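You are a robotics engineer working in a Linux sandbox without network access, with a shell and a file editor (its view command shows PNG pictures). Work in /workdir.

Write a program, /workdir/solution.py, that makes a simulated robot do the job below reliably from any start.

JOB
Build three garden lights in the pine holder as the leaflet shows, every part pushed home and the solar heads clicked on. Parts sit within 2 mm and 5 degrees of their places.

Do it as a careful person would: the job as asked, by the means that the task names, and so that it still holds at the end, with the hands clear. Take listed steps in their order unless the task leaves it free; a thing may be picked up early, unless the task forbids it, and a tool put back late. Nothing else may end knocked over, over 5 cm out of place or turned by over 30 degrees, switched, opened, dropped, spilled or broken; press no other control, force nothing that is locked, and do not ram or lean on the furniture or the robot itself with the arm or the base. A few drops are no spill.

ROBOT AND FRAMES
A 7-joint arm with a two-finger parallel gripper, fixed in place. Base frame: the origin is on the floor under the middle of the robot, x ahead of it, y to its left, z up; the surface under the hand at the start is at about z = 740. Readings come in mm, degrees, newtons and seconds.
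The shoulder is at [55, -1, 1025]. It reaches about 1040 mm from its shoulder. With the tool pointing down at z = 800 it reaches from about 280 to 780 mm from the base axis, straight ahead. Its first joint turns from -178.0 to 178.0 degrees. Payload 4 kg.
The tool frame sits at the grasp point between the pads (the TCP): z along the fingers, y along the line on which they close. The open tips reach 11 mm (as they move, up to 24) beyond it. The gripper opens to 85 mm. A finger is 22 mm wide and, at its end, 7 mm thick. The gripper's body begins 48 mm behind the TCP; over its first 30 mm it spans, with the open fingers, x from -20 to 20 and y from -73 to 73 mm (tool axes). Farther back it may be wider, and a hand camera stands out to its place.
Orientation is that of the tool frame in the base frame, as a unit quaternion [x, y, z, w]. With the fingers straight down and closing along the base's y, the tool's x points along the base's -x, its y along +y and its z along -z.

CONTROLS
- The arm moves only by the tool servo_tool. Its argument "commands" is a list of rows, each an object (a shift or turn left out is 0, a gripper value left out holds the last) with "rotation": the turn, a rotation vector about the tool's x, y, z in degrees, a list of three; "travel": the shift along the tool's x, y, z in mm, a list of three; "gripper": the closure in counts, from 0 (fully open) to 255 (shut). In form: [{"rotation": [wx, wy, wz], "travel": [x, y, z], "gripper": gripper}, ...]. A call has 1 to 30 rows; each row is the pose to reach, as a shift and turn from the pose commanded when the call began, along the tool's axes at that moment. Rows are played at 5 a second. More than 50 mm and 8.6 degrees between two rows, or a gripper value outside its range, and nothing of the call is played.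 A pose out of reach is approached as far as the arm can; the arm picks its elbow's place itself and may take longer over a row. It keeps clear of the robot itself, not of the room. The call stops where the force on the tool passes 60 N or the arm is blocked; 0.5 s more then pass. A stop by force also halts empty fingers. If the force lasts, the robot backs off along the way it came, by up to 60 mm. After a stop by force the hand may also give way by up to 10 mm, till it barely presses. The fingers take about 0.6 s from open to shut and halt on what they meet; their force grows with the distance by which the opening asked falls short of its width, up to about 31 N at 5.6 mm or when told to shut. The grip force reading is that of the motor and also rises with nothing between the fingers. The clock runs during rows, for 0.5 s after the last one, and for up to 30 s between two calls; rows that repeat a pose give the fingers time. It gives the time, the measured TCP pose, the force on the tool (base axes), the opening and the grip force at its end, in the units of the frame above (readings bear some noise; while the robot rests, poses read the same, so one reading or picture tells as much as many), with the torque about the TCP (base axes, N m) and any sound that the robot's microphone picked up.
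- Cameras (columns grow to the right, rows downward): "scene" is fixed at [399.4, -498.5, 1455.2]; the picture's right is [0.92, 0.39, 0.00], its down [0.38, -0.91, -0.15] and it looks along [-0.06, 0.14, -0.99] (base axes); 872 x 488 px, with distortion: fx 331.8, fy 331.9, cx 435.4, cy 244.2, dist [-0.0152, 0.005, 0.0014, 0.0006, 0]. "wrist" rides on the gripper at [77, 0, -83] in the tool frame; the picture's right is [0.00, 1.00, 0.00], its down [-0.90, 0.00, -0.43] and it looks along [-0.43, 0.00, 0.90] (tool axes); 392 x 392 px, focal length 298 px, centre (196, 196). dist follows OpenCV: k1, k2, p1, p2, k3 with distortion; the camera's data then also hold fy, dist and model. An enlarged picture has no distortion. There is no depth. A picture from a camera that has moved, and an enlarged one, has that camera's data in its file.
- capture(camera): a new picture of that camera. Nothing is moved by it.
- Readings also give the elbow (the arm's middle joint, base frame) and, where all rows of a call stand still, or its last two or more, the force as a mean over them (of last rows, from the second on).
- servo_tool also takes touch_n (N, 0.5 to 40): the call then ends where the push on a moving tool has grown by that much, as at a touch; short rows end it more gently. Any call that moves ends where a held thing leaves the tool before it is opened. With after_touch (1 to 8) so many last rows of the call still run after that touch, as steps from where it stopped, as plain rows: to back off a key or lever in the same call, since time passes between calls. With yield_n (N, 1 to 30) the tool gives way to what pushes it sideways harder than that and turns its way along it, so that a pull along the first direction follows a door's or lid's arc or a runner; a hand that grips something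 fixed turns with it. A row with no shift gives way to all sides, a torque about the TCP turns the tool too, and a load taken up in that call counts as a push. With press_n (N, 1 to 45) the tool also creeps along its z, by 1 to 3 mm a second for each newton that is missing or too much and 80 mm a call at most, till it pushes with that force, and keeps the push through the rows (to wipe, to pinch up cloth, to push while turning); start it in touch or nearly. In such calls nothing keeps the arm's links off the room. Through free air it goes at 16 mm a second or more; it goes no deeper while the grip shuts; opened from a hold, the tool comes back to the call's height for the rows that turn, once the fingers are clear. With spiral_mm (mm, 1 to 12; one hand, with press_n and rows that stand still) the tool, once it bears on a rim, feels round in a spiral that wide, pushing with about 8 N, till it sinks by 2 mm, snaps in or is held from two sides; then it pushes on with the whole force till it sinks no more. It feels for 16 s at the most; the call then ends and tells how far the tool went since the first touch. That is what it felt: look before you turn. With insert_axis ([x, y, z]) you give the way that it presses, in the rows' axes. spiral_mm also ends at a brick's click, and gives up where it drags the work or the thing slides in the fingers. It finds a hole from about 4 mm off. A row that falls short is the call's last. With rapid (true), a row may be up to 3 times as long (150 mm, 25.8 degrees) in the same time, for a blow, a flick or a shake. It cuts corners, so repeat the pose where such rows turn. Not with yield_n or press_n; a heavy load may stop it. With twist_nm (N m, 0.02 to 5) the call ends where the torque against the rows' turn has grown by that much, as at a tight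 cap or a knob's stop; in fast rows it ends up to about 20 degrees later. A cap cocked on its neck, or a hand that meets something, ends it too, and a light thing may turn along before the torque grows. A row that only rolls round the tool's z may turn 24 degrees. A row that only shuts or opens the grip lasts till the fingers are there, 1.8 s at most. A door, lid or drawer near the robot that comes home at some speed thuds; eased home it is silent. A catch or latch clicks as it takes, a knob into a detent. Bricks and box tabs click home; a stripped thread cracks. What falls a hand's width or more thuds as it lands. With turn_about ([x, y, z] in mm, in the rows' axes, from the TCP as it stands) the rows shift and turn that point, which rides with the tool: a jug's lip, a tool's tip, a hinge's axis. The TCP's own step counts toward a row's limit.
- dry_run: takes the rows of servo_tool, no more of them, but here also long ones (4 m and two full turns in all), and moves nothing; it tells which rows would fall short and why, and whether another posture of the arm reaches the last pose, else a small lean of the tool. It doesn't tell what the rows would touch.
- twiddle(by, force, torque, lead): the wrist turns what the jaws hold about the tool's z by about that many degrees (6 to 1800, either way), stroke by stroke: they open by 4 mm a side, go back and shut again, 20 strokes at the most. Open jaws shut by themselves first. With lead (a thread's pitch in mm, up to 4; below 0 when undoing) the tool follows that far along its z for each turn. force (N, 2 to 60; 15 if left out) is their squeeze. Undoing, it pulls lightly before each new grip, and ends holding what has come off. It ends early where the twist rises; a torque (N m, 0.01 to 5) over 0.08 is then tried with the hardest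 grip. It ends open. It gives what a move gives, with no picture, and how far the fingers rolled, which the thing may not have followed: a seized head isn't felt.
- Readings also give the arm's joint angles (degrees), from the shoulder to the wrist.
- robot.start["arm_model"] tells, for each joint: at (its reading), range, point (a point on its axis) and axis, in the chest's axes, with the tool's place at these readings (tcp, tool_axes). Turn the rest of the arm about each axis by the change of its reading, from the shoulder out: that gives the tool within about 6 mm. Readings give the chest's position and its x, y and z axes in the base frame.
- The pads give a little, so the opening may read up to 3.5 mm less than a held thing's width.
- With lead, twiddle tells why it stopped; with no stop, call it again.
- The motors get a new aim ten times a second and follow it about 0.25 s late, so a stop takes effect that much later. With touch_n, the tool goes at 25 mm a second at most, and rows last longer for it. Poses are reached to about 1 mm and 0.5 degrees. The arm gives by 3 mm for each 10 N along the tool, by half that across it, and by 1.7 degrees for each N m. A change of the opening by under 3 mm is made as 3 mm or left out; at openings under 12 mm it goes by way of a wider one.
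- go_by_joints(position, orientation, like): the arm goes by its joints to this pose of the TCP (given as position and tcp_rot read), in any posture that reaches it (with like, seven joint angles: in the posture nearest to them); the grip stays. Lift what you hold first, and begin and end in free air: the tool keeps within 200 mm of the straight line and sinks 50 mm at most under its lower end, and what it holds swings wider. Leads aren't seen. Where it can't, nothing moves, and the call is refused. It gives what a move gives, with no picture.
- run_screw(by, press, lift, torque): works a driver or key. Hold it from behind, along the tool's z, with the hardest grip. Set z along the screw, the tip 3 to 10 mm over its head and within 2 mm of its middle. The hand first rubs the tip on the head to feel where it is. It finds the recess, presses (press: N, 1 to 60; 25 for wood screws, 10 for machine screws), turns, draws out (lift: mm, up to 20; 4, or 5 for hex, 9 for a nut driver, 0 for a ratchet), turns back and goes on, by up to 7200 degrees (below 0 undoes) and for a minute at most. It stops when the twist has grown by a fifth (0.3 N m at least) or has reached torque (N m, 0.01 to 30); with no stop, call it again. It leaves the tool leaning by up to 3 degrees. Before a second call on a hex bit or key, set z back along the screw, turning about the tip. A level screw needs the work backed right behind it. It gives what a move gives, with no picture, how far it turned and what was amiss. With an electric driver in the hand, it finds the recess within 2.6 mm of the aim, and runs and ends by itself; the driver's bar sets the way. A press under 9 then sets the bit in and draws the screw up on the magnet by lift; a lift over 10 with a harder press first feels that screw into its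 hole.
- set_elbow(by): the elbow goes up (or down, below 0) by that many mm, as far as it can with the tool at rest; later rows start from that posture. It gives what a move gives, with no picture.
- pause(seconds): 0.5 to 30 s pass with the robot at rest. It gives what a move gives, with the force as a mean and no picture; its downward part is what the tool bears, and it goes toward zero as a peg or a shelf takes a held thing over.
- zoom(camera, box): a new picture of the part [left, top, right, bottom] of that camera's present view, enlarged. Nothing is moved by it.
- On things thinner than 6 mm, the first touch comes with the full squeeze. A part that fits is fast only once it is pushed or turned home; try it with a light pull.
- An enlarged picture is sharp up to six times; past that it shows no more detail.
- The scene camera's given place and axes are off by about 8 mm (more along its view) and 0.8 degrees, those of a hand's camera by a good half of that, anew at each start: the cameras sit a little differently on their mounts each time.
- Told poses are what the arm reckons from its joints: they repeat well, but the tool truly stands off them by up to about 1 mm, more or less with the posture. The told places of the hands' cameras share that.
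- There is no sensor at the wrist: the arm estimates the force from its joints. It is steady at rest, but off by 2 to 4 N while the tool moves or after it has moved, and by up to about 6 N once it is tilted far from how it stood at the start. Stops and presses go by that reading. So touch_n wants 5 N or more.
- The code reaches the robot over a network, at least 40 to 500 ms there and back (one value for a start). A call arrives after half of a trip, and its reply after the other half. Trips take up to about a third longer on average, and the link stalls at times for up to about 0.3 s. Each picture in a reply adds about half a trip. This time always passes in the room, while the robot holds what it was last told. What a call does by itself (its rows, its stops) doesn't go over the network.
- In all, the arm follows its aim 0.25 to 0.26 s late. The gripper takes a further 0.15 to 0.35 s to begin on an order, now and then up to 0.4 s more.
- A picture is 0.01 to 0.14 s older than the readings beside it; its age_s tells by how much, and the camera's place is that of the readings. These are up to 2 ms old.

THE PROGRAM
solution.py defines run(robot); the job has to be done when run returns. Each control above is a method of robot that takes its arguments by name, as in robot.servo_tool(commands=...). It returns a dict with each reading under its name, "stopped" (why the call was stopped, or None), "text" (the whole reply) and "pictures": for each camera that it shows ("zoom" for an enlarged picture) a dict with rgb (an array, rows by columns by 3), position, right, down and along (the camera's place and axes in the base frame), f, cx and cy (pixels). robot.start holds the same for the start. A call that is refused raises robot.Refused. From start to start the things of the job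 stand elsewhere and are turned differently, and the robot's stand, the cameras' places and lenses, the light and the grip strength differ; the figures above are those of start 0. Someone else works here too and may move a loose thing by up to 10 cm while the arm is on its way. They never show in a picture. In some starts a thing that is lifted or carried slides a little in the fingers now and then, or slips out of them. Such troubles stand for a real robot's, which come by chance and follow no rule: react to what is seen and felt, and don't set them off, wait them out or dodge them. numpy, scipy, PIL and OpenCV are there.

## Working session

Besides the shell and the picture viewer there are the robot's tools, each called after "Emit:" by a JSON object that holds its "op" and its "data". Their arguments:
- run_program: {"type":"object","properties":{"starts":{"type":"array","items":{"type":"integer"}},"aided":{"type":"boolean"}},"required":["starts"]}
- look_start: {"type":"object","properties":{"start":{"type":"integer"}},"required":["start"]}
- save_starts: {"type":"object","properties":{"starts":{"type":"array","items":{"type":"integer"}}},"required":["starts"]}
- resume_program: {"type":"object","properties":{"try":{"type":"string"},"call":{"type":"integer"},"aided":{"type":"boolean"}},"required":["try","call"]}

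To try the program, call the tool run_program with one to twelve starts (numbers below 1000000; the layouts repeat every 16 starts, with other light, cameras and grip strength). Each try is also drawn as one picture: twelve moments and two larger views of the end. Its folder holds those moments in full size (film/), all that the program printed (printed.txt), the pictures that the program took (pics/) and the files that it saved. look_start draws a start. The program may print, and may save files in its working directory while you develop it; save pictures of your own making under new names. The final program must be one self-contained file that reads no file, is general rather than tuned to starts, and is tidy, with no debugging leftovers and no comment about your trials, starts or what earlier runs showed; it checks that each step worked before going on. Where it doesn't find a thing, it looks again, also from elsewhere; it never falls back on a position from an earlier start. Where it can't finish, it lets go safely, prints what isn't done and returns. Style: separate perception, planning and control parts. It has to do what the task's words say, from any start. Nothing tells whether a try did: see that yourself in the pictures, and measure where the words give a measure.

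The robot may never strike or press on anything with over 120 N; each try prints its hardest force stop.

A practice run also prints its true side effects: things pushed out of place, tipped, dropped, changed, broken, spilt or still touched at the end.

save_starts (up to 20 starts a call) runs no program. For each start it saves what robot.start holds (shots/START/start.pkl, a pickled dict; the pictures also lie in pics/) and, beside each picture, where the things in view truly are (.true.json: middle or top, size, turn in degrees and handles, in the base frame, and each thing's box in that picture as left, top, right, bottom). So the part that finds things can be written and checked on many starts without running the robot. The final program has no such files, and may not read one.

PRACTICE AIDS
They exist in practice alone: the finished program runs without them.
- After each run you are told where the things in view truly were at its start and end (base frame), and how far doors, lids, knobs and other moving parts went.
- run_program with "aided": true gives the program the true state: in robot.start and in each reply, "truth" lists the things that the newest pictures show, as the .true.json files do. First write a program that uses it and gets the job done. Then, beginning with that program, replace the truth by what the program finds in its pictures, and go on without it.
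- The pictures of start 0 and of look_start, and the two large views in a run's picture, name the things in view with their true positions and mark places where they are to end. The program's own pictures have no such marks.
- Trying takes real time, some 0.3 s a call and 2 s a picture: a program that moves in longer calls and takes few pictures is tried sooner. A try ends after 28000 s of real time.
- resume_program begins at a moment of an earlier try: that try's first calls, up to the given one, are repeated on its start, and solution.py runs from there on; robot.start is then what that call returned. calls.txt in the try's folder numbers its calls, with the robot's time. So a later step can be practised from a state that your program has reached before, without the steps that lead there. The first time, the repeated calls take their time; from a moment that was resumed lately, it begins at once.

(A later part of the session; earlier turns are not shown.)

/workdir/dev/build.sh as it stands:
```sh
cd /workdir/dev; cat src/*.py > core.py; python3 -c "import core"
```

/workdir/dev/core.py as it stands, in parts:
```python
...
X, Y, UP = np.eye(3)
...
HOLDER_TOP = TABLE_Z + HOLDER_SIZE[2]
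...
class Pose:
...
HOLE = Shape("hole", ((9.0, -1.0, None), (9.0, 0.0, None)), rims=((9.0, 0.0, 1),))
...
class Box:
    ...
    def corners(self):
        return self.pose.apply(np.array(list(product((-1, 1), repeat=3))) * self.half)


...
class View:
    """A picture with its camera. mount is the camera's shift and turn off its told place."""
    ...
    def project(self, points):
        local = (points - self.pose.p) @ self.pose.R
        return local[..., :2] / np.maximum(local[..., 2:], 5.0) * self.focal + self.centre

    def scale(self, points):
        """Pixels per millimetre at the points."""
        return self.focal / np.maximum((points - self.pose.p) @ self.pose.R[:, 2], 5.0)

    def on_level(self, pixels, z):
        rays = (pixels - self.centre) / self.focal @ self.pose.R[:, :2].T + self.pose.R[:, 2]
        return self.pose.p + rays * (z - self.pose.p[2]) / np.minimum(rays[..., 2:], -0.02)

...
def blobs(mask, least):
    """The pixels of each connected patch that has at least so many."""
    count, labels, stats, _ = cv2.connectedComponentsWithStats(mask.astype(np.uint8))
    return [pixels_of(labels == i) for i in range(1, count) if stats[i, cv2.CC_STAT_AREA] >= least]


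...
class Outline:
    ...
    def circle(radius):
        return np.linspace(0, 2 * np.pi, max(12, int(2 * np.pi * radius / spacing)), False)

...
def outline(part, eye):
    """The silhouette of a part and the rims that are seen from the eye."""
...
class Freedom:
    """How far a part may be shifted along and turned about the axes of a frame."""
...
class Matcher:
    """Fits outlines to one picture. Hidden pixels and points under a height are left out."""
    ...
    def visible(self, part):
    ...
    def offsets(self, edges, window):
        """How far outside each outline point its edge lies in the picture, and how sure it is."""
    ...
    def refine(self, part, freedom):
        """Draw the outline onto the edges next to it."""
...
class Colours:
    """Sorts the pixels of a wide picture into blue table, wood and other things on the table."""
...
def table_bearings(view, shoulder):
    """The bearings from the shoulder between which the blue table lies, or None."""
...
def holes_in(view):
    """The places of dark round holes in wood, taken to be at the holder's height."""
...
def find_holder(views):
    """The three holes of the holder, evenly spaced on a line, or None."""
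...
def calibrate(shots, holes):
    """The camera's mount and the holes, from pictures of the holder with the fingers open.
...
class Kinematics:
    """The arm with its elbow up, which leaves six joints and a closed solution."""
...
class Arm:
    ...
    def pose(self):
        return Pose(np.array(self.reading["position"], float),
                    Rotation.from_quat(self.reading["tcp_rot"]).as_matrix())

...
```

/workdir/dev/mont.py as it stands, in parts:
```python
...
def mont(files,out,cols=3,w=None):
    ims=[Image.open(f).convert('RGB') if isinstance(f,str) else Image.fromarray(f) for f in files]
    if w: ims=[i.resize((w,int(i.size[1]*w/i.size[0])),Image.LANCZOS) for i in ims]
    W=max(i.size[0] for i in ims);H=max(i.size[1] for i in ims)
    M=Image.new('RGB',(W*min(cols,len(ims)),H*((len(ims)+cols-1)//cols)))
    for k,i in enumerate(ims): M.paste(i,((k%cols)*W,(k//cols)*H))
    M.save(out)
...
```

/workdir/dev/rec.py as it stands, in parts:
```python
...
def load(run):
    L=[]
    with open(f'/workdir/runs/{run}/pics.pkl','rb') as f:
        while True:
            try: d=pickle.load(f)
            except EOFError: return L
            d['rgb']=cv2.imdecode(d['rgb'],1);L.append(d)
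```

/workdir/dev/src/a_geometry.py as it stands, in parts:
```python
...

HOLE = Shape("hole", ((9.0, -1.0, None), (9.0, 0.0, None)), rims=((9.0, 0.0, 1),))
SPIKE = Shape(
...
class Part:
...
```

```bash
cd /workdir/dev; cat src/c_planning.py src/d_control.py
```

```text
# ======================================================================================
# Planning: reach, clearance, routes and grasps
# ======================================================================================

class Kinematics:
    """The arm with its elbow up, which leaves six joints and a closed solution."""
    FLIP = np.diag([-1.0, -1.0, 1.0])
    SPARE = np.array([5.0, 5.0, 0.0, 3.0, 5.0, 5.0, 12.0])

    def __init__(self, start):
        model = start["arm_model"]
        points = np.array(model["point"])
        self.shoulder = np.array([*points[0, :2], points[1, 2]]) + start["chest position"]
        self.upper = norm(points[3] - points[1])
        self.fore = norm(points[5] - points[3])
        self.hand = norm(model["tcp"] - points[5])
        self.limits = np.array(model["range"])[:, 1] - self.SPARE
        self.longest = self.upper + self.fore - 7.0

    def wrist(self, pose):
        return pose.p - self.hand * pose.R[:, 2]

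    def elbow(self, joints):
        return self.shoulder + rot_z(joints[0]) @ rot_y(joints[1]) @ UP * self.upper

    def forward(self, joints):
        forearm = rot_z(joints[0]) @ rot_y(joints[1] + joints[3])
        axes = forearm @ rot_z(-joints[4]) @ rot_y(joints[5]) @ rot_z(-joints[6]) @ self.FLIP
        return Pose(self.elbow(joints) + self.fore * forearm[:, 2] + self.hand * axes[:, 2], axes)

    def nearest_joints(self, pose):
        """Joint angles for a pose, whether or not they lie within the joints' ranges."""
        arm = self.wrist(pose) - self.shoulder
        cosine = (arm @ arm - self.upper ** 2 - self.fore ** 2) / (2 * self.upper * self.fore)
        bend = acos(min(1.0, max(-1.0, cosine)))
        pitch = (atan2(hypot(arm[0], arm[1]), arm[2])
                 - atan2(self.fore * sin(bend), self.upper + self.fore * cos(bend)))
        rest = (rot_z(bearing(arm)) @ rot_y(degrees(pitch + bend))).T @ pose.R @ self.FLIP
        roll = wrap(bearing(rest[:, 2]), 180.0)
        rest = rot_z(-roll) @ rest
        nod = degrees(atan2(rest[0, 2], rest[2, 2]))
        spin = bearing((rot_y(-nod) @ rest)[:, 0])
        return np.array([bearing(arm), degrees(pitch), 0.0, degrees(bend), -roll, nod, -spin])

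    def joints(self, pose):
        """Joint angles for a pose, or None if it is out of reach."""
        if norm(self.wrist(pose) - self.shoulder) > self.longest + 0.5:
            return None
        joints = self.nearest_joints(pose)
        return joints if np.all(np.abs(joints) <= self.limits) else None

    def drawn_in(self, pose):
        """The pose, shifted level towards the shoulder if it lies too far out."""
        arm = self.wrist(pose) - self.shoulder
        excess = hypot(arm[0], arm[1]) - sqrt(max(self.longest ** 2 - arm[2] ** 2, 0.0))
        return pose.moved(-max(excess, 0.0) * heading(bearing(arm)))

    def forearm_spheres(self, pose):
        wrist, elbow = self.wrist(pose), self.elbow(self.nearest_joints(pose))
        return np.column_stack([np.linspace(wrist, elbow, 8), np.full(8, 46.0)])


class Obstacles:
    """The table with the boxes and round parts on it, for telling clearances."""

    def __init__(self, boxes, parts):
        self.boxes = list(boxes)
        self.middles = np.array([part.middle for part in parts]).reshape(-1, 3)
        self.axes = np.array([part.axis for part in parts]).reshape(-1, 3)
        self.radii = np.array([part.shape.radius for part in parts])
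        self.halves = np.array([part.shape.length / 2 for part in parts])

    def clearance(self, spheres):
        """The least gap between the spheres and the things on the table."""
        points, gaps = spheres[:, :3], np.full(len(spheres), 500.0)
        for box in self.boxes:
            beyond = np.abs((points - box.pose.p) @ box.pose.R) - box.half
            gaps = np.minimum(gaps, self._distance(beyond))
        if len(self.radii):
            offsets = points[:, None] - self.middles
            along = np.einsum("ijk,jk->ij", offsets, self.axes)
            across = np.sqrt(np.abs(np.einsum("ijk,ijk->ij", offsets, offsets) - along ** 2))
            beyond = np.stack([across - self.radii, np.abs(along) - self.halves], axis=-1)
            gaps = np.minimum(gaps, self._distance(beyond).min(axis=1))
        return float((gaps - spheres[:, 3]).min())

    @staticmethod
    def _distance(beyond):
        return norm(np.maximum(beyond, 0.0), axis=-1) + np.minimum(beyond.max(axis=-1), 0.0)


class Body:
    """What moves with the tool: the hand at an opening and the part that it holds."""

    def __init__(self, kinematics, opening, held=None):
        self.kinematics = kinematics
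        self.spheres = hand_spheres(round(opening))
        if held is not None:
            ends = held.rings(10)
            skin = np.concatenate([ends, (ends[1:] + ends[:-1]) / 2]).reshape(-1, 3)
            self.spheres = np.vstack([self.spheres, np.column_stack([skin, np.ones(len(skin))])])

    def clearance(self, pose, obstacles):
        """The least gap to anything. The table's height is sure, so its gap counts more."""
        spheres = np.column_stack([pose.apply(self.spheres[:, :3]), self.spheres[:, 3]])
        spheres = np.vstack([spheres, self.kinematics.forearm_spheres(pose)])
        over_table = spheres[:, 2] - spheres[:, 3] - TABLE_Z
        over_table *= np.where(spheres[:, 3] > 1, 1.0, 10.0)
        return min(obstacles.clearance(spheres), over_table.min())


def plan_route(start, goal, body, obstacles):
    """The lowest clear way up, across and down to the goal, as poses; None if there is none."""
    kinematics = body.kinematics
    ends = min(body.clearance(start, obstacles), body.clearance(goal, obstacles))
    best, best_gap = None, min(ends, 5.0) - 2.0
    for height in np.arange(min(start.p[2], goal.p[2]), max(start.p[2], goal.p[2], 1160) + 1, 35):
        rise, fall = ([kinematics.drawn_in(end.moved(lift * UP))
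                       for lift in np.linspace(0, height - end.p[2], 6)[1:] if lift > 0]
                      for end in (start, goal))
        rise, fall = [start] + rise, fall[::-1] + [goal]
        first, last = kinematics.nearest_joints(rise[-1]), kinematics.nearest_joints(fall[0])
        count = int(np.abs(last - first).max() / 6) + 2
        across = [kinematics.forward(joints) for joints in np.linspace(first, last, count)[1:-1]]
        route = rise + across + fall
        gap = min(body.clearance(pose, obstacles) for pose in subdivide(route, 25, 8))
        if gap >= min(ends, 25.0) - 2.0:
            return route[1:]
        if gap > best_gap:
            best, best_gap = route[1:], gap
    return best


# ======================================================================================
# Control: the arm and the gripper
# ======================================================================================

class Setback(Exception):
    """A step did not work out. It may be tried again after a new look."""


class Arm:
    """Plays poses as servo rows and keeps track of the pose that was last commanded."""
    MOST_ROWS = 30

    def __init__(self, robot):
        self.robot = robot
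        self.reading = robot.start
        self.commanded = self.pose
        self.sounds = []

    @property
    def pose(self):
        return Pose(np.array(self.reading["position"], float),
                    Rotation.from_quat(self.reading["tcp_rot"]).as_matrix())

    @property
    def joints(self):
        return np.array(self.reading["joint angles"], float)

    @property
    def opening(self):
        return self.reading["opening"]

    @property
    def force(self):
        return np.array(self.reading.get("mean force", self.reading["ft_force"]), float)

    def _note(self, reading, aim):
        """Take in a reply. Tells whether the call ran to its end."""
        self.reading = reading
        if reading.get("heard"):
            self.sounds.append(str(reading["heard"]))
        whole = not reading["stopped"] and "out of reach" not in reading["text"]
        self.commanded = aim if whole else self.pose
        return whole

    def play(self, poses, closure=None, **options):
        """One servo call with a row for each pose. Tells whether it ran to its end."""
        rows = []
        for pose in poses:
            shift, turn = self.commanded.step_to(pose)
            rows.append({"travel": shift.tolist(), "rotation": turn.tolist()})
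            if closure is not None:
                rows[-1]["gripper"] = closure
        return self._note(self.robot.servo_tool(commands=rows, **options), poses[-1])

    def follow(self, route, step=35.0, **options):
        """Go along a route through free air, easing in and out."""
        route = [self.commanded] + list(route)
        lengths = [max(norm(shift) / step, norm(turn) / 7.0, 1e-6)
                   for shift, turn in (a.step_to(b) for a, b in zip(route, route[1:]))]
        marks = np.concatenate([[0.0], np.cumsum(lengths)])
        count = int(marks[-1]) + 3
        pace = np.minimum(np.minimum(np.arange(count), np.arange(count)[::-1]) + 1, 3)
        places = np.interp(np.cumsum(pace) / pace.sum() * marks[-1], marks, range(len(route)))
        poses = [route[int(at)].towards(route[int(at) + 1], at % 1) for at in places[:-1]]
        poses += [route[-1]] * 2
        for first in range(0, len(poses), self.MOST_ROWS):
            if not self.play(poses[first:first + self.MOST_ROWS], **options):
                return False
        self.commanded = self.commanded.towards(self.pose, 0.5)
        return True

    def swing(self, pose, joints):
        """Go to a pose by the joints, into the given posture."""
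        return self._note(self.robot.go_by_joints(
            position=pose.p.tolist(), orientation=Rotation.from_matrix(pose.R).as_quat().tolist(),
            like=joints.tolist()), pose)

    def raise_elbow(self):
        self._note(self.robot.set_elbow(by=300), self.commanded)

    def settle(self, seconds=0.5):
        self._note(self.robot.pause(seconds=seconds), self.commanded)

    def set_opening(self, opening):
        closure = round(255 * (1 - min(opening / FULL_OPENING, 1.0)))
        self.play([self.commanded] * 2, closure=closure)
```

View /workdir/start0/pics/000_scene.png

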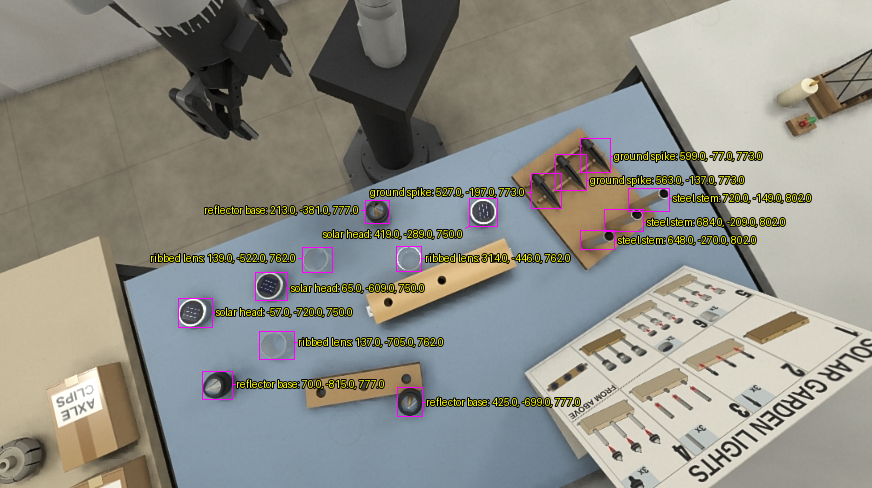

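```bash
cd /workdir/dev; cat mont.py; head -c 2500 ../runs/009_start4/log.txt; python3 -c "
from rec import load
from mont import mont
L=load('009_start8')
print([(d['n'],d['tag']) for d in L])
print(L[0].keys())
print(L[10]['truth'])
mont([d['rgb'] for d in L if d['tag']!='tile'],'/tmp/m.png',5,392)
"
```

```text
import sys
from PIL import Image
def mont(files,out,cols=3,w=None):
    ims=[Image.open(f).convert('RGB') if isinstance(f,str) else Image.fromarray(f) for f in files]
    if w: ims=[i.resize((w,int(i.size[1]*w/i.size[0])),Image.LANCZOS) for i in ims]
    W=max(i.size[0] for i in ims);H=max(i.size[1] for i in ims)
    M=Image.new('RGB',(W*min(cols,len(ims)),H*((len(ims)+cols-1)//cols)))
    for k,i in enumerate(ims): M.paste(i,((k%cols)*W,(k//cols)*H))
    M.save(out)
if __name__=='__main__':
    mont(sys.argv[3:],'/tmp/m.png',int(sys.argv[1]),int(sys.argv[2]))
-10.154044187924468 105.22448308258167
#1 go_by_ t 6.2 [177.0, 434.7, 1119.4] F [0.0, 1.8, -0.8] o 85.2 g 0.0 q [75, 11, 0, 81, 0, 78, 0]  
#2 servo_ comma=21 t 11.0 [579.5, 16.3, 1169.8] F [1.4, 4.4, 0.5] o 85.2 g 0.0 q [25, 9, 29, 81, -7, 64, 6]  
#3 pause secon=0.5 t 12.1 [579.5, 16.6, 1169.9] F [1.4, 4.1, 0.5] o 85.2 g 0.0 q [25, 9, 29, 81, -7, 64, 6]  
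#9 servo_ comma=9 t 15.5 [532.4, 217.3, 1169.9] F [1.7, 1.3, 0.5] o 85.2 g 0.0 q [42, 9, 21, 80, -5, 65, 4]  
#10 pause secon=0.5 t 16.6 [532.4, 217.3, 1169.9] F [1.7, 1.1, 0.4] o 85.2 g 0.1 q [42, 9, 21, 80, -5, 65, 4]  
#16 servo_ comma=9 t 19.9 [410.8, 383.9, 1169.7] F [1.1, -1.0, 0.3] o 85.2 g 0.0 q [55, 9, 9, 80, -2, 64, 2]  
#17 pause secon=0.5 t 21.1 [411.0, 383.7, 1169.7] F [1.5, -1.0, 0.5] o 85.2 g 0.1 q [55, 9, 9, 80, -2, 64, 2]  
#23 servo_ comma=9 t 24.4 [234.3, 490.4, 1170.0] F [2.2, 1.2, 0.2] o 85.2 g 0.1 q [67, 9, -3, 80, 1, 64, 0]  
#24 pause secon=0.5 t 25.5 [234.6, 490.2, 1170.1] F [2.4, 1.2, 0.3] o 85.2 g 0.0 q [67, 9, -3, 80, 0, 64, 0]  
#30 servo_ comma=9 t 29.3 [31.0, 519.0, 1170.0] F [1.3, 1.1, -0.2] o 85.2 g 0.1 q [78, 10, -19, 80, 5, 64, -4]  
#31 pause secon=0.5 t 30.4 [30.9, 519.5, 1169.8] F [1.2, 1.3, -0.3] o 85.2 g 0.0 q [78, 10, -19, 80, 5, 64, -4]  
holder 1.2311607424368158 [461.66679449 393.67503767 815.        ] -44.904232230865645
#37 servo_ comma=30 t 38.0 [437.0, 319.2, 992.3] F [0.1, 1.1, 1.2] o 85.2 g 0.1 q [52, 23, 23, 90, -18, 62, -127]  
#38 servo_ comma=2 t 39.0 [439.8, 314.5, 989.9] F [0.0, 2.1, 0.1] o 85.2 g 0.0 q [52, 23, 23, 91, -18, 62, -128]  
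#39 pause secon=0.5 t 40.1 [439.8, 314.6, 990.1] F [-0.1, 2.1, -0.3] o 85.2 g 0.0 q [52, 23, 23, 91, -18, 62, -128]  
#41 servo_ comma=12 t 43.3 [486.4, 369.9, 966.5] F [1.0, 0.8, 1.0] o 85.2 g 0.0 q [46, 38, 11, 67, -7, 76, -82]  
#42 pause secon=0.5 t 44.5 [486.4, 369.7, 966.3] F [0.9, 0.8, 0.9] o 85.2 g 0.1 q [46, 38, 11, 67, -7, 76, -82]  
#44 servo_ comma=10 t 47.4 [477.8, 393.5, 1088.6] F [1.4, 1.7, -0.4] o 85.2 g 0.1 q [52, 29, 5, 62, 9, 79, -49]  
#45 pause secon=0.5 t 48.6 [478.0, 393.4, 1088.4] F [1.6, 1.5, -0.5] o 85.2 g 0.1 q [52, 29, 5, 62, 9, 79, -49]  
#47 servo_ comma=10 t 51.4 [438.5, 371.5, 967.6] F [1.6, 2.6, 1.6] o 85.2 g 0.1 q [37, 20, -10, 104, 7, 32, -6]  
#48 pause secon=0.5 t 52.5 [438.5, 371.6, 967.3] F [1.4, 2.6, 1.5] o 85.2 g 0.0 q [37, 20, -10, 104, 7, 32, -6]  
#50 servo_ comma=7 t 54.9 [498.6, 429.5, 1002.5] F [-0.1, 1.1, -0.2] o 85.2 g 0.0 q [41, 46, -8, 46, 6, 89, -3]  
#51 pause sec[(4, 'survey'), (5, 'tile'), (6, 'tile'), (7, 'tile'), (8, 'tile'), (11, 'survey'), (12, 'tile'), (13, 'tile'), (14, 'tile'), (15, 'tile'), (18, 'survey'), (19, 'tile'), (20, 'tile'), (21, 'tile'), (22, 'tile'), (25, 'survey'), (26, 'tile'), (27, 'tile'), (28, 'tile'), (29, 'tile'), (32, 'survey'), (33, 'tile'), (34, 'tile'), (35, 'tile'), (36, 'tile'), (40, 'cal'), (43, 'cal'), (46, 'cal'), (49, 'cal'), (52, 'cal'), (55, 'cal'), (58, 'cal'), (61, 'cal')]
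dict_keys(['position', 'right', 'down', 'along', 'f', 'cx', 'cy', 'age_s', 'rgb', 'n', 'cam', 'tag', 'truth', 'read'])
[{'name': 'ground spike', 'centre': [546.0, -98.0, 773.0], 'size': [23.0, 23.0, 95.0], 'yaw': -119.0, 'tilt': 90, 'foot_top_z': [761.0, 784.0]}, {'name': 'steel stem', 'centre': [668.0, -167.0, 802.0], 'size': [22.0, 22.0, 100.0], 'yaw': -119.0, 'tilt': 0, 'foot_top_z': [752.0, 852.0]}, {'name': 'reflector base', 'centre': [351.0, -289.0, 777.0], 'size': [48.0, 48.0, 74.0], 'yaw': 68.0, 'tilt': 0, 'foot_top_z': [740.0, 813.0]}, {'name': 'ribbed lens', 'centre': [494.0, -534.0, 762.0], 'size': [52.0, 52.0, 45.0], 'yaw': -141.0, 'tilt': 0, 'foot_top_z': [740.0, 785.0]}, {'name': 'ground spike', 'centre': [511.0, -159.0, 773.0], 'size': [23.0, 23.0, 95.0], 'yaw': -119.0, 'tilt': 90, 'foot_top_z': [761.0, 784.0]}, {'name': 'steel stem', 'centre': [634.0, -228.0, 802.0], 'size': [22.0, 22.0, 100.0], 'yaw': -119.0, 'tilt': 0, 'foot_top_z': [752.0, 852.0]}, {'name': 'reflector base', 'centre': [97.0, -838.0, 777.0], 'size': [48.0, 48.0, 74.0], 'yaw': 38.0, 'tilt': 0, 'foot_top_z': [740.0, 813.0]}, {'name': 'ribbed lens', 'centre': [236.0, -328.0, 762.0], 'size': [52.0, 52.0, 45.0], 'yaw': -70.0, 'tilt': 0, 'foot_top_z': [740.0, 785.0]}, {'name': 'ground spike', 'centre': [477.0, -220.0, 773.0], 'size': [23.0, 23.0, 95.0], 'yaw': -119.0, 'tilt': 90, 'foot_top_z': [761.0, 784.0]}, {'name': 'steel stem', 'centre': [600.0, -289.0, 802.0], 'size': [22.0, 22.0, 100.0], 'yaw': -119.0, 'tilt': 0, 'foot_top_z': [752.0, 852.0]}, {'name': 'reflector base', 'centre': [213.0, -777.0, 764.0], 'size': [48.0, 48.0, 74.0], 'yaw': 118.0, 'tilt': 114, 'foot_top_z': [724.0, 805.0]}, {'name': 'ribbed lens', 'centre': [492.0, -743.0, 762.0], 'size': [52.0, 52.0, 45.0], 'yaw': 154.0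, 'tilt': 0, 'foot_top_z': [740.0, 785.0]}, {'name': 'solar head', 'centre': [257.0, -439.0, 750.0], 'size': [59.0, 59.0, 20.0], 'yaw': 37.0, 'tilt': 0, 'foot_top_z': [740.0, 760.0]}, {'name': 'solar head', 'centre': [76.0, -620.0, 750.0], 'size': [59.0, 59.0, 20.0], 'yaw': -119.0, 'tilt': 0, 'foot_top_z': [740.0, 760.0]}, {'name': 'solar head', 'centre': [-33.0, -747.0, 750.0], 'size': [59.0, 59.0, 20.0], 'yaw': -61.0, 'tilt': 0, 'foot_top_z': [740.0, 760.0]}]
```

View /tmp/m.png

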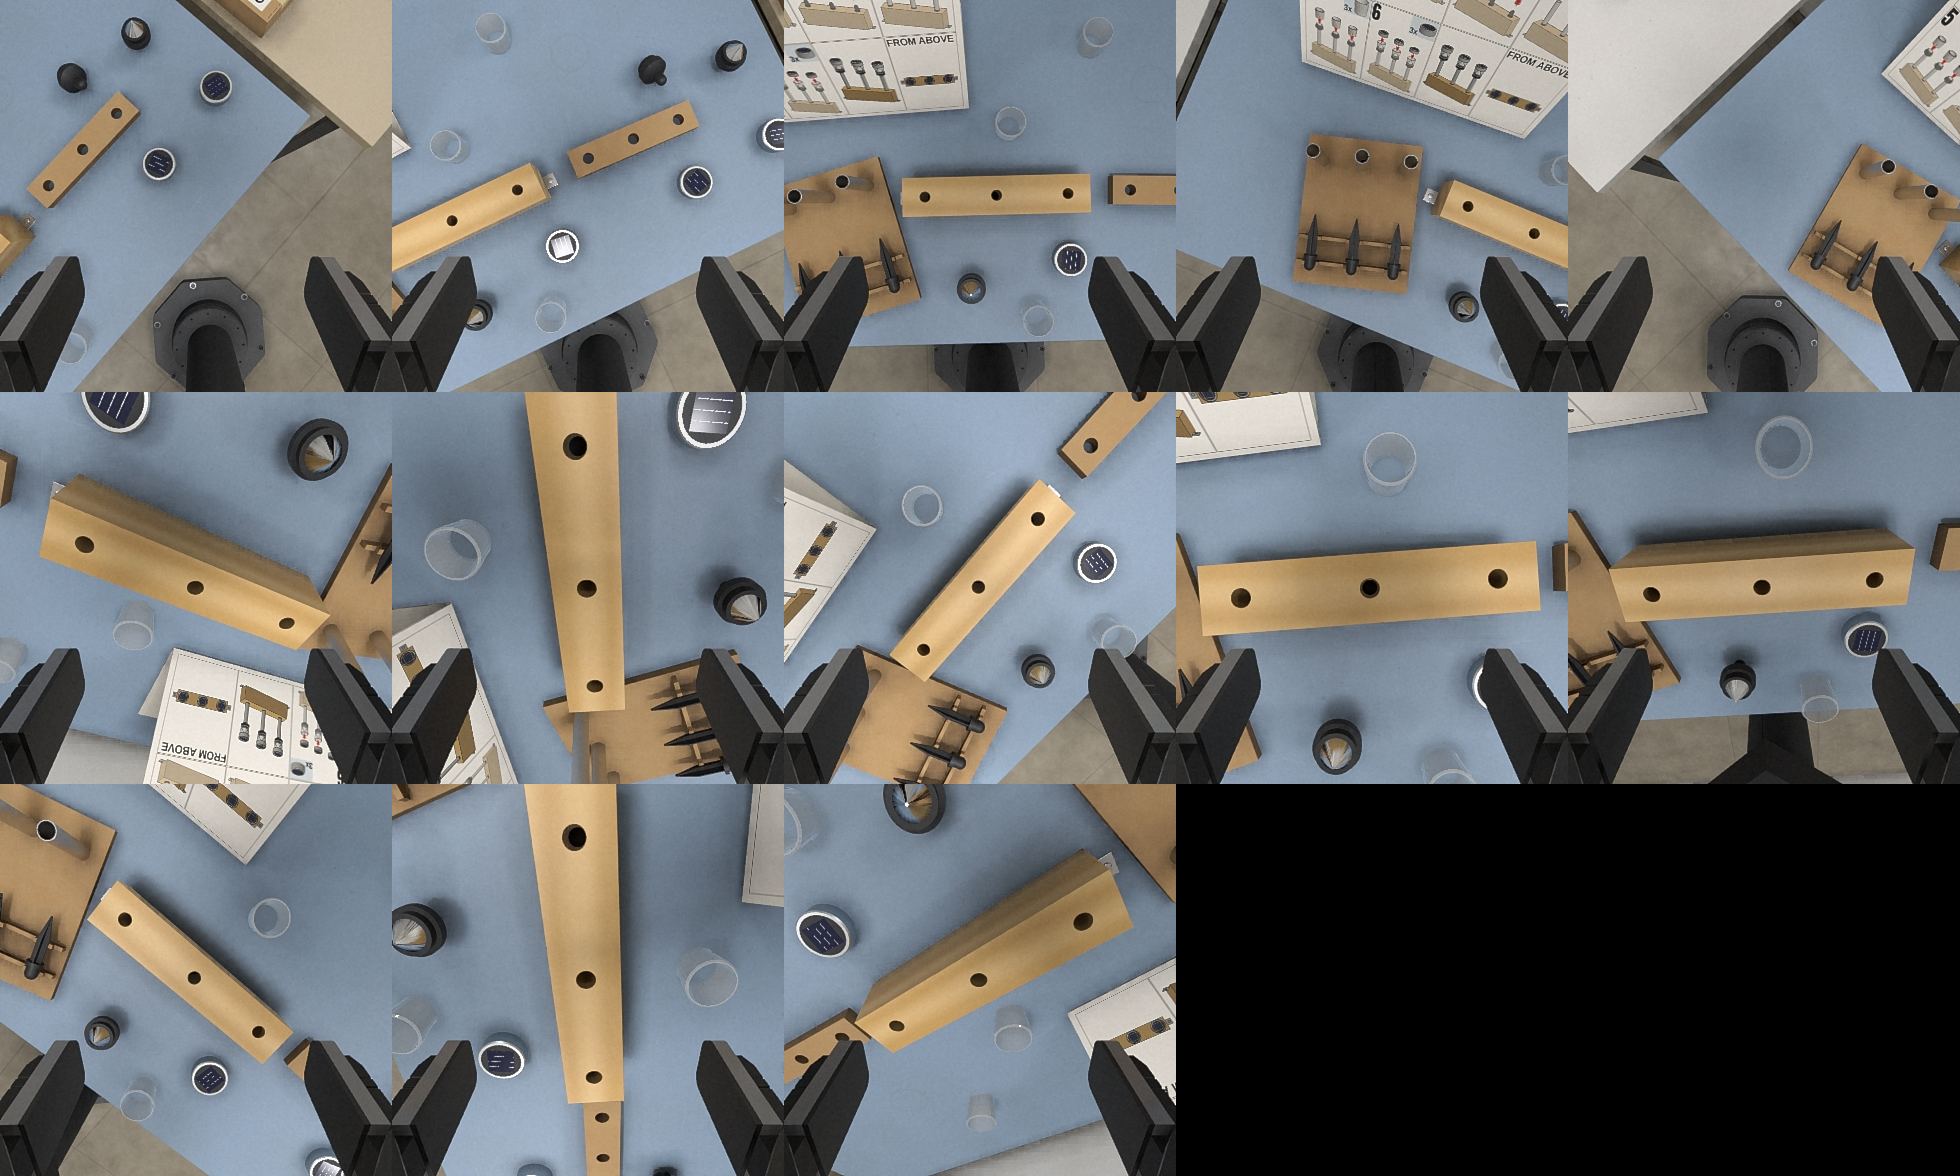

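```bash
cd /workdir/dev; sh build.sh; cat > t1.py <<'E'
from core import *
from rec import load
from mont import mont
import pickle,time,sys
np.set_printoptions(precision=2,suppress=True)
def pose_of(d): return Pose(np.array(d['read']['position']),Rotation.from_quat(d['read']['tcp_rot']).as_matrix())
RUNS=['008_start3','009_start4','009_start8','009_start10','009_start14','009_start15']
if __name__=='__main__':
  out={}
  for run in RUNS:
    L=load(run);s=int(run.split('start')[1]);st=pickle.load(open(f'../shots/{s}/start.pkl','rb'));K=Kinematics(st)
    t=time.time()
    print(run,'bearings',table_bearings(View(st['pictures']['scene']),K.shoulder))
    S=[d for d in L if d['tag']=='survey'];C=[d for d in L if d['tag']=='cal']
    h=find_holder([View(d) for d in S]);print(' holes',None if h is None else h.ravel())
    print(' n holes',[len(holes_in(View(d))) for d in C])
    m,h=calibrate([(d,pose_of(d)) for d in C],h);print(' mount',m,h[1],time.time()-t)
    out[run]=(m,h,K.shoulder)
  pickle.dump(out,open('/tmp/cal.pkl','wb'))
E
python3 t1.py
```

```text
008_start3 bearings [-108.77   13.16]
 holes None
 n holes [0, 0, 1, 1, 1, 0, 0, 0]Traceback (most recent call last):
  File "/workdir/dev/t1.py", line 17, in <module>
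    m,h=calibrate([(d,pose_of(d)) for d in C],h);print(' mount',m,h[1],time.time()-t)
        ~~~~~~~~~^^^^^^^^^^^^^^^^^^^^^^^^^^^^^^^
  File "/workdir/dev/core.py", line 676, in calibrate
    gaps = norm(holes - place, axis=1)
                ~~~~~~^~~~~~~
TypeError: unsupported operand type(s) for -: 'NoneType' and 'float'
```

```bash
cd /workdir/dev; cat > t2.py <<'E'
from t1 import *
L=load('008_start3')
for d in [d for d in L if d['tag']=='cal'][:4]:
    view=View(d);colours=Colours(view);wood = colours.wood & (colours.light > 0.6)
    for px in blobs(ndimage.binary_fill_holes(wood) & ~wood, 25):
        place = view.on_level(px.mean(axis=0), HOLDER_TOP)
        M=Matcher(view,place);m=M.refine(Part(HOLE,place,UP),Freedom((10,10,.01),(.01,)*3))
        e,c=M.visible(m.part);o,s=M.offsets(e,2)
        print(place,len(px)/view.scale(place)**2,m.quality,m.part.foot-place,len(e.points),o.mean(),o.std(),s.mean())
E
python3 t2.py
```

```text
[ 339.03 -457.71  815.  ] 21.428319899408514 0.18181818181818182 [-0.07  0.59 -0.  ] 22 -0.5630731482829706 1.5494467243745778 0.2727272727272727
[ 345.24 -504.63  815.  ] 187.44143345861391 0.7272727272727273 [ 0.61 -0.44 -0.  ] 22 -0.46260126097404836 0.30019157482675995 1.0
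[ 423.93 -426.72  815.  ] 165.73934532453177 0.6818181818181818 [ 0.46 -0.68 -0.  ] 22 -0.4610382990458115 0.39723925891975975 1.0
[ 467.39 -333.56  815.  ] 56.898491157079064 0.14159055821823352 [-2.67  1.54 -0.  ] 22 -0.6206049052756177 1.4895359624145248 0.24086067182096568
[ 503.13 -348.51  815.  ] 131.265149814928 0.6818181818181818 [ 0.63  0.32 -0.  ] 22 -0.44551321588738185 0.36535231347280944 1.0
[ 424.85 -428.22  815.  ] 206.61168787683195 0.6818181818181818 [ 0.77  0.76 -0.  ] 22 -0.43931487222433946 0.28154135751950415 1.0
[ 503.76 -350.    815.  ] 174.724060004021 0.7272727272727273 [ 1.63  0.85 -0.  ] 22 -0.4462824522419512 0.3297575228019828 1.0
[ 307.49 -608.79  815.  ] 301.9078824669005 0.8181818181818182 [-0.86 -1.25 -0.  ] 22 -0.41396857293768474 0.28868376105165233 1.0
[ 504.51 -350.29  815.  ] 231.61625376752528 0.6363636363636364 [ 0.54  0.79 -0.  ] 22 -0.5696161534770399 0.4615251800603738 1.0
[ 347.75 -504.64  815.  ] 216.66184676167666 0.5909090909090909 [-0.68 -1.19 -0.  ] 22 -0.46962062406422905 0.31296381133189993 1.0
[ 426.78 -426.93  815.  ] 217.12713989309262 0.7272727272727273 [-0.19  0.21 -0.  ] 22 -0.45270496329893856 0.32098241985858095 1.0
[ 505.64 -348.73  815.  ] 222.86713316413955 0.8181818181818182 [ 0.72  0.66 -0.  ] 22 -0.37068703983842216 0.24195160423121634 1.0
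```

```bash
cd /workdir/dev; sed -i 's/HOLE = Shape("hole", ((9.0, -1.0, None), (9.0, 0.0, None)), rims=((9.0, 0.0, 1),))/HOLE = Shape("hole", ((8.5, -1, None), (8.5, 0, None)), rims=((8.5, 0, 1),))/' src/a_geometry.py; sh build.sh; python3 t1.py; ls ../runs/004_start0 ../runs/005_start0 ../runs/006_start0 | tr '\n' ' '; cat ex.py | head -50
```

```text
008_start3 bearings [-108.77   13.16]
 holes None
 n holes [3, 2, 2, 3, 1, 1, 5, 3]
../runs/004_start0: calls.txt film film.png log.txt pics printed.txt solution.py x_hd0.pkl x_hd0.png x_hd0_w.pkl x_hd0_w.png x_hd1.pkl x_hd1.png x_hd1_w.pkl x_hd1_w.png x_hold0.pkl x_hold0.png x_hold0_w.pkl x_hold0_w.png x_hold1.pkl x_hold1.png x_hold1_w.pkl x_hold1_w.png x_hold2.pkl x_hold2.png x_hold2_w.pkl x_hold2_w.png x_hold3.pkl x_hold3.png x_hold3_w.pkl x_hold3_w.png x_hold4.pkl x_hold4.png x_hold4_w.pkl x_hold4_w.png x_hold5.pkl x_hold5.png x_hold5_w.pkl x_hold5_w.png x_ln0.pkl x_ln0.png x_ln0_w.pkl x_ln0_w.png x_ln1.pkl x_ln1.png x_ln1_w.pkl x_ln1_w.png x_rf0.pkl x_rf0.png x_rf0_w.pkl x_rf0_w.png x_rf1.pkl x_rf1.png x_rf1_w.pkl x_rf1_w.png x_sc0.pkl x_sc0.png x_sc1.pkl x_sc1.png x_sp0.pkl x_sp0.png x_sp0_w.pkl x_sp0_w.png x_sp0b.pkl x_sp0b.png x_sp1.pkl x_sp1.png x_sp1_w.pkl x_sp1_w.png x_sp1b.pkl x_sp1b.png x_st0.pkl x_st0.png x_st0_w.pkl x_st0_w.png x_st1.pkl x_st1.png x_st1_w.pkl x_st1_w.png  ../runs/005_start0: calls.txt film film.png log.txt pics printed.txt solution.py x_a0.pkl x_a0.png x_a1.pkl x_a1.png x_a2.pkl x_a2.png x_a3.pkl x_a3.png x_a4.pkl x_a4.png x_a5.pkl x_a5.png x_a6.pkl x_a6.png x_a7.pkl x_a7.png x_a7_w.pkl x_a7_w.png x_s0.pkl x_s0.png x_s1.pkl x_s1.png  ../runs/006_start0: calls.txt film film.png log.txt pics printed.txt solution.py x_b00.pkl x_b00.png x_b01.pkl x_b01.png x_b02.pkl x_b02.png x_b10.pkl x_b10.png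 x_b11.pkl x_b11.png x_b12.pkl x_b12.png x_b20.pkl x_b20.png x_b21.pkl x_b21.png x_b22.pkl x_b22.png x_b30.pkl x_b30.png x_b31.pkl x_b31.png x_b32.pkl x_b32.png import time, os, pickle
import numpy as np
from scipy.spatial.transform import Rotation as Rot
def pose(r): return np.array(r['position'],float), Rot.from_quat(r['tcp_rot']).as_matrix()
def ori(az,tilt=0):
    R=Rot.from_euler('z',az,degrees=True).as_matrix()@np.array([[1,0,0],[0,-1,0],[0,0,-1.]])
    return R@Rot.from_euler('y',tilt,degrees=True).as_matrix()
def proj(c,P):
    d=np.array(P,float)-c['position'];z=d@np.array(c['along'])
    return np.stack([c['cx']+c['f']*(d@np.array(c['right']))/z,c['cy']+c['f']*(d@np.array(c['down']))/z],-1),z
class Ex:
    def __init__(s,robot):
        s.robot=robot;s.last=robot.start;s.log=open('log.txt','w');s.pics={}
        if 'position' not in s.last: s.last=robot.pause(seconds=0.5)
    def say(s,*a): print(*a,file=s.log,flush=True)
    def rep(s,tag,r):
        s.say(tag,{k:v for k,v in r.items() if k not in('text','truth','pictures','elbow','chest position','chest axes',"joints allow a turn about the tool's z of")})
        if 'position' in r: s.last=r
        return r
    def go(s,p=None,R=None,g=None,step=45,**k):
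        while True:
            p0,R0=pose(s.last)
            d=np.zeros(3) if p is None else R0.T@(np.array(p)-p0)
            w=np.zeros(3) if R is None else Rot.from_matrix(R0.T@R).as_rotvec(degrees=True)
            n=int(max(np.linalg.norm(d)/step,np.linalg.norm(w)/8))+1
            kk={} if g is None else dict(gripper=g)
            r=s.rep('go',s.robot.servo_tool(commands=[dict(travel=list(d*i/n),rotation=list(w*i/n),**kk) for i in range(1,min(n,30)+1)],**k))
            if n<=30 or r['stopped']: return r
    def cap(s,name,cam='wrist'):
        r=s.robot.capture(camera=cam);c=r['pictures'][cam];s.keep(name,c,r);return c
    def keep(s,name,c,r):
        from PIL import Image
        c=dict(c);c['read']={k:s.last[k] for k in('position','tcp_rot','opening','joint angles')};c['truth']=r.get('truth')
        s.pics[name]=c;Image.fromarray(c['rgb']).save(f'x_{name}.png');pickle.dump(c,open(f'x_{name}.pkl','wb'))
    def zoom(s,name,P,half,c,cam='wrist'):
        (u,v),z=proj(c,P);h=half*c['f']/z
        H,W=c['rgb'].shape[:2]
        box=[max(0,u-h),max(0,v-h),min(W,u+h),min(H,v+h)]
        try:
            r=s.robot.zoom(camera=cam,box=[int(round(b)) for b in box]);s.keep(name,r['pictures']['zoom'],r)
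        except Exception as e: s.say('zoom',name,box,e)
    def look(s,name,P,az,tilt,dist,half):
        R=ori(az,tilt);al=R@np.array([-.55,0,.835])
        s.go(np.array(P)-al*dist-R@np.array([77,0,-83]),R)
        c=s.cap(name+'_w');s.zoom(name,P,half,c);return cTraceback (most recent call last):
  File "/workdir/dev/t1.py", line 17, in <module>
    m,h=calibrate([(d,pose_of(d)) for d in C],h);print(' mount',m,h[1],time.time()-t)
        ~~~~~~~~~^^^^^^^^^^^^^^^^^^^^^^^^^^^^^^^
  File "/workdir/dev/core.py", line 676, in calibrate
    gaps = norm(holes - place, axis=1)
                ~~~~~~^~~~~~~
TypeError: unsupported operand type(s) for -: 'NoneType' and 'float'
```

```bash
cd /workdir/dev; cat > viz.py <<'E'
from core import *
def draw(view,parts,k=2,hidden=None,crop=None,cols=None,text=None):
    im=cv2.resize(np.clip(view.rgb,0,255).astype(np.uint8),None,fx=k,fy=k,interpolation=cv2.INTER_CUBIC)
    if hidden is not None:
        c,_=cv2.findContours(cv2.resize(hidden.astype(np.uint8),None,fx=k,fy=k,interpolation=0),cv2.RETR_LIST,cv2.CHAIN_APPROX_NONE);cv2.drawContours(im,c,-1,(255,255,0),1)
    for i,p in enumerate(parts):
        e=p if isinstance(p,Outline) else outline(p,view.pose.p)
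        for u,v in (view.project(e.points)+.5)*k-.5:
            if abs(u)<1e4 and abs(v)<1e4: cv2.circle(im,(int(round(u*16)),int(round(v*16))),14,cols[i] if cols else (255,0,0),-1,cv2.LINE_AA,4)
    if crop is not None:
        u,v=(view.project(crop[0])+.5)*k;h=crop[1]*view.scale(crop[0])*k
        im=cv2.getRectSubPix(im,(int(2*h),int(2*h)),(float(u),float(v)))
    if text: cv2.putText(im,text,(4,16),0,.55,(255,255,0),1,cv2.LINE_AA)
    return im
def drawbox(im,view,b,col=(255,0,0),k=1):
    c=(view.project(b.corners())+.5)*k-.5
    for i in range(8):
        for j in range(i):
            if bin(i^j).count('1')==1: cv2.line(im,tuple(np.rint(c[i]).astype(int)),tuple(np.rint(c[j]).astype(int)),col,1)
E
cat > t2.py <<'E'
from t1 import *
from viz import *
L=load('008_start3');ims=[]
for d in [d for d in L if d['tag']!='tile']:
    view=View(d);colours=Colours(view);wood = colours.wood & (colours.light > 0.6)
    for px in blobs(ndimage.binary_fill_holes(wood) & ~wood, 25):
        place = view.on_level(px.mean(axis=0), HOLDER_TOP)
        M=Matcher(view,place);m=M.refine(Part(HOLE,place,UP),Freedom((10,10,.01),(.01,)*3))
        a=len(px)/view.scale(place)**2
        if a>60:
            im=cv2.resize(draw(view,[m.part],10,crop=(place,16)),(200,200));cv2.putText(im,f"{d['n']} {a:.0f} {m.quality:.2f}",(2,14),0,.5,(0,0,255));ims.append(im)
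mont(ims[:32],'/tmp/m.png',8)
E
python3 t2.py
```

```text
(no output)
```

View /tmp/m.png

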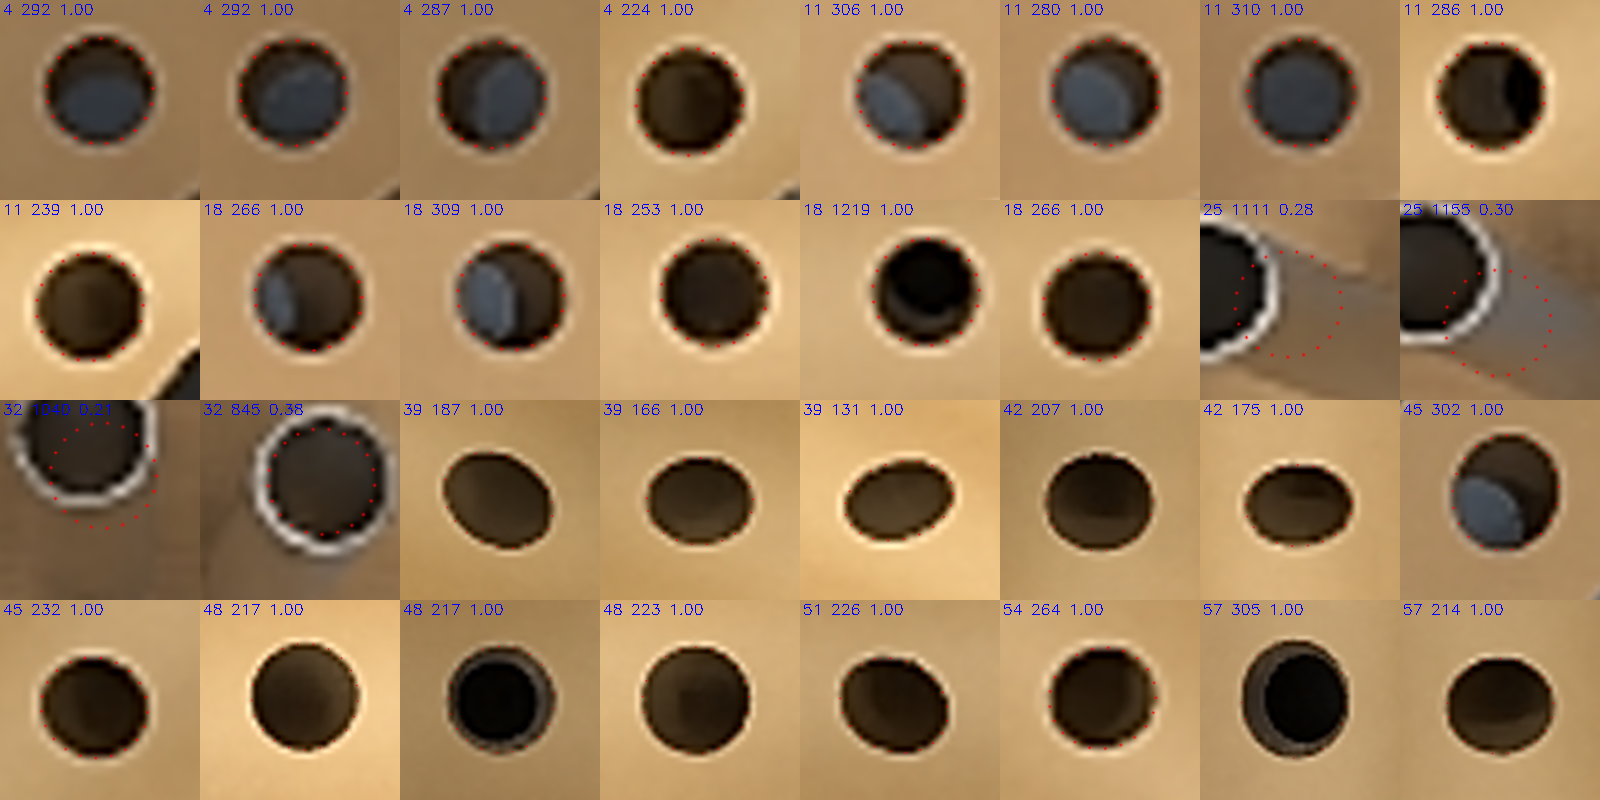

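```bash
cd /workdir/dev; cat > t2.py <<'E'
from t1 import *
from viz import *
ims=[]
for run in ['008_start3','009_start10','009_start15']:
    L=load(run);a=[];b=[]
    for d in [d for d in L if d['tag']=='survey']:
        view=View(d);c=Colours(view);im=np.zeros_like(d['rgb']);im[c.table]=(0,0,200);im[c.wood]=(200,140,0);im[c.other]=255
        a.append(d['rgb']);b.append(im)
    ims+=a+b
mont(ims,'/tmp/m.png',5,320)
E
python3 t2.py
```

```text
(no output)
```

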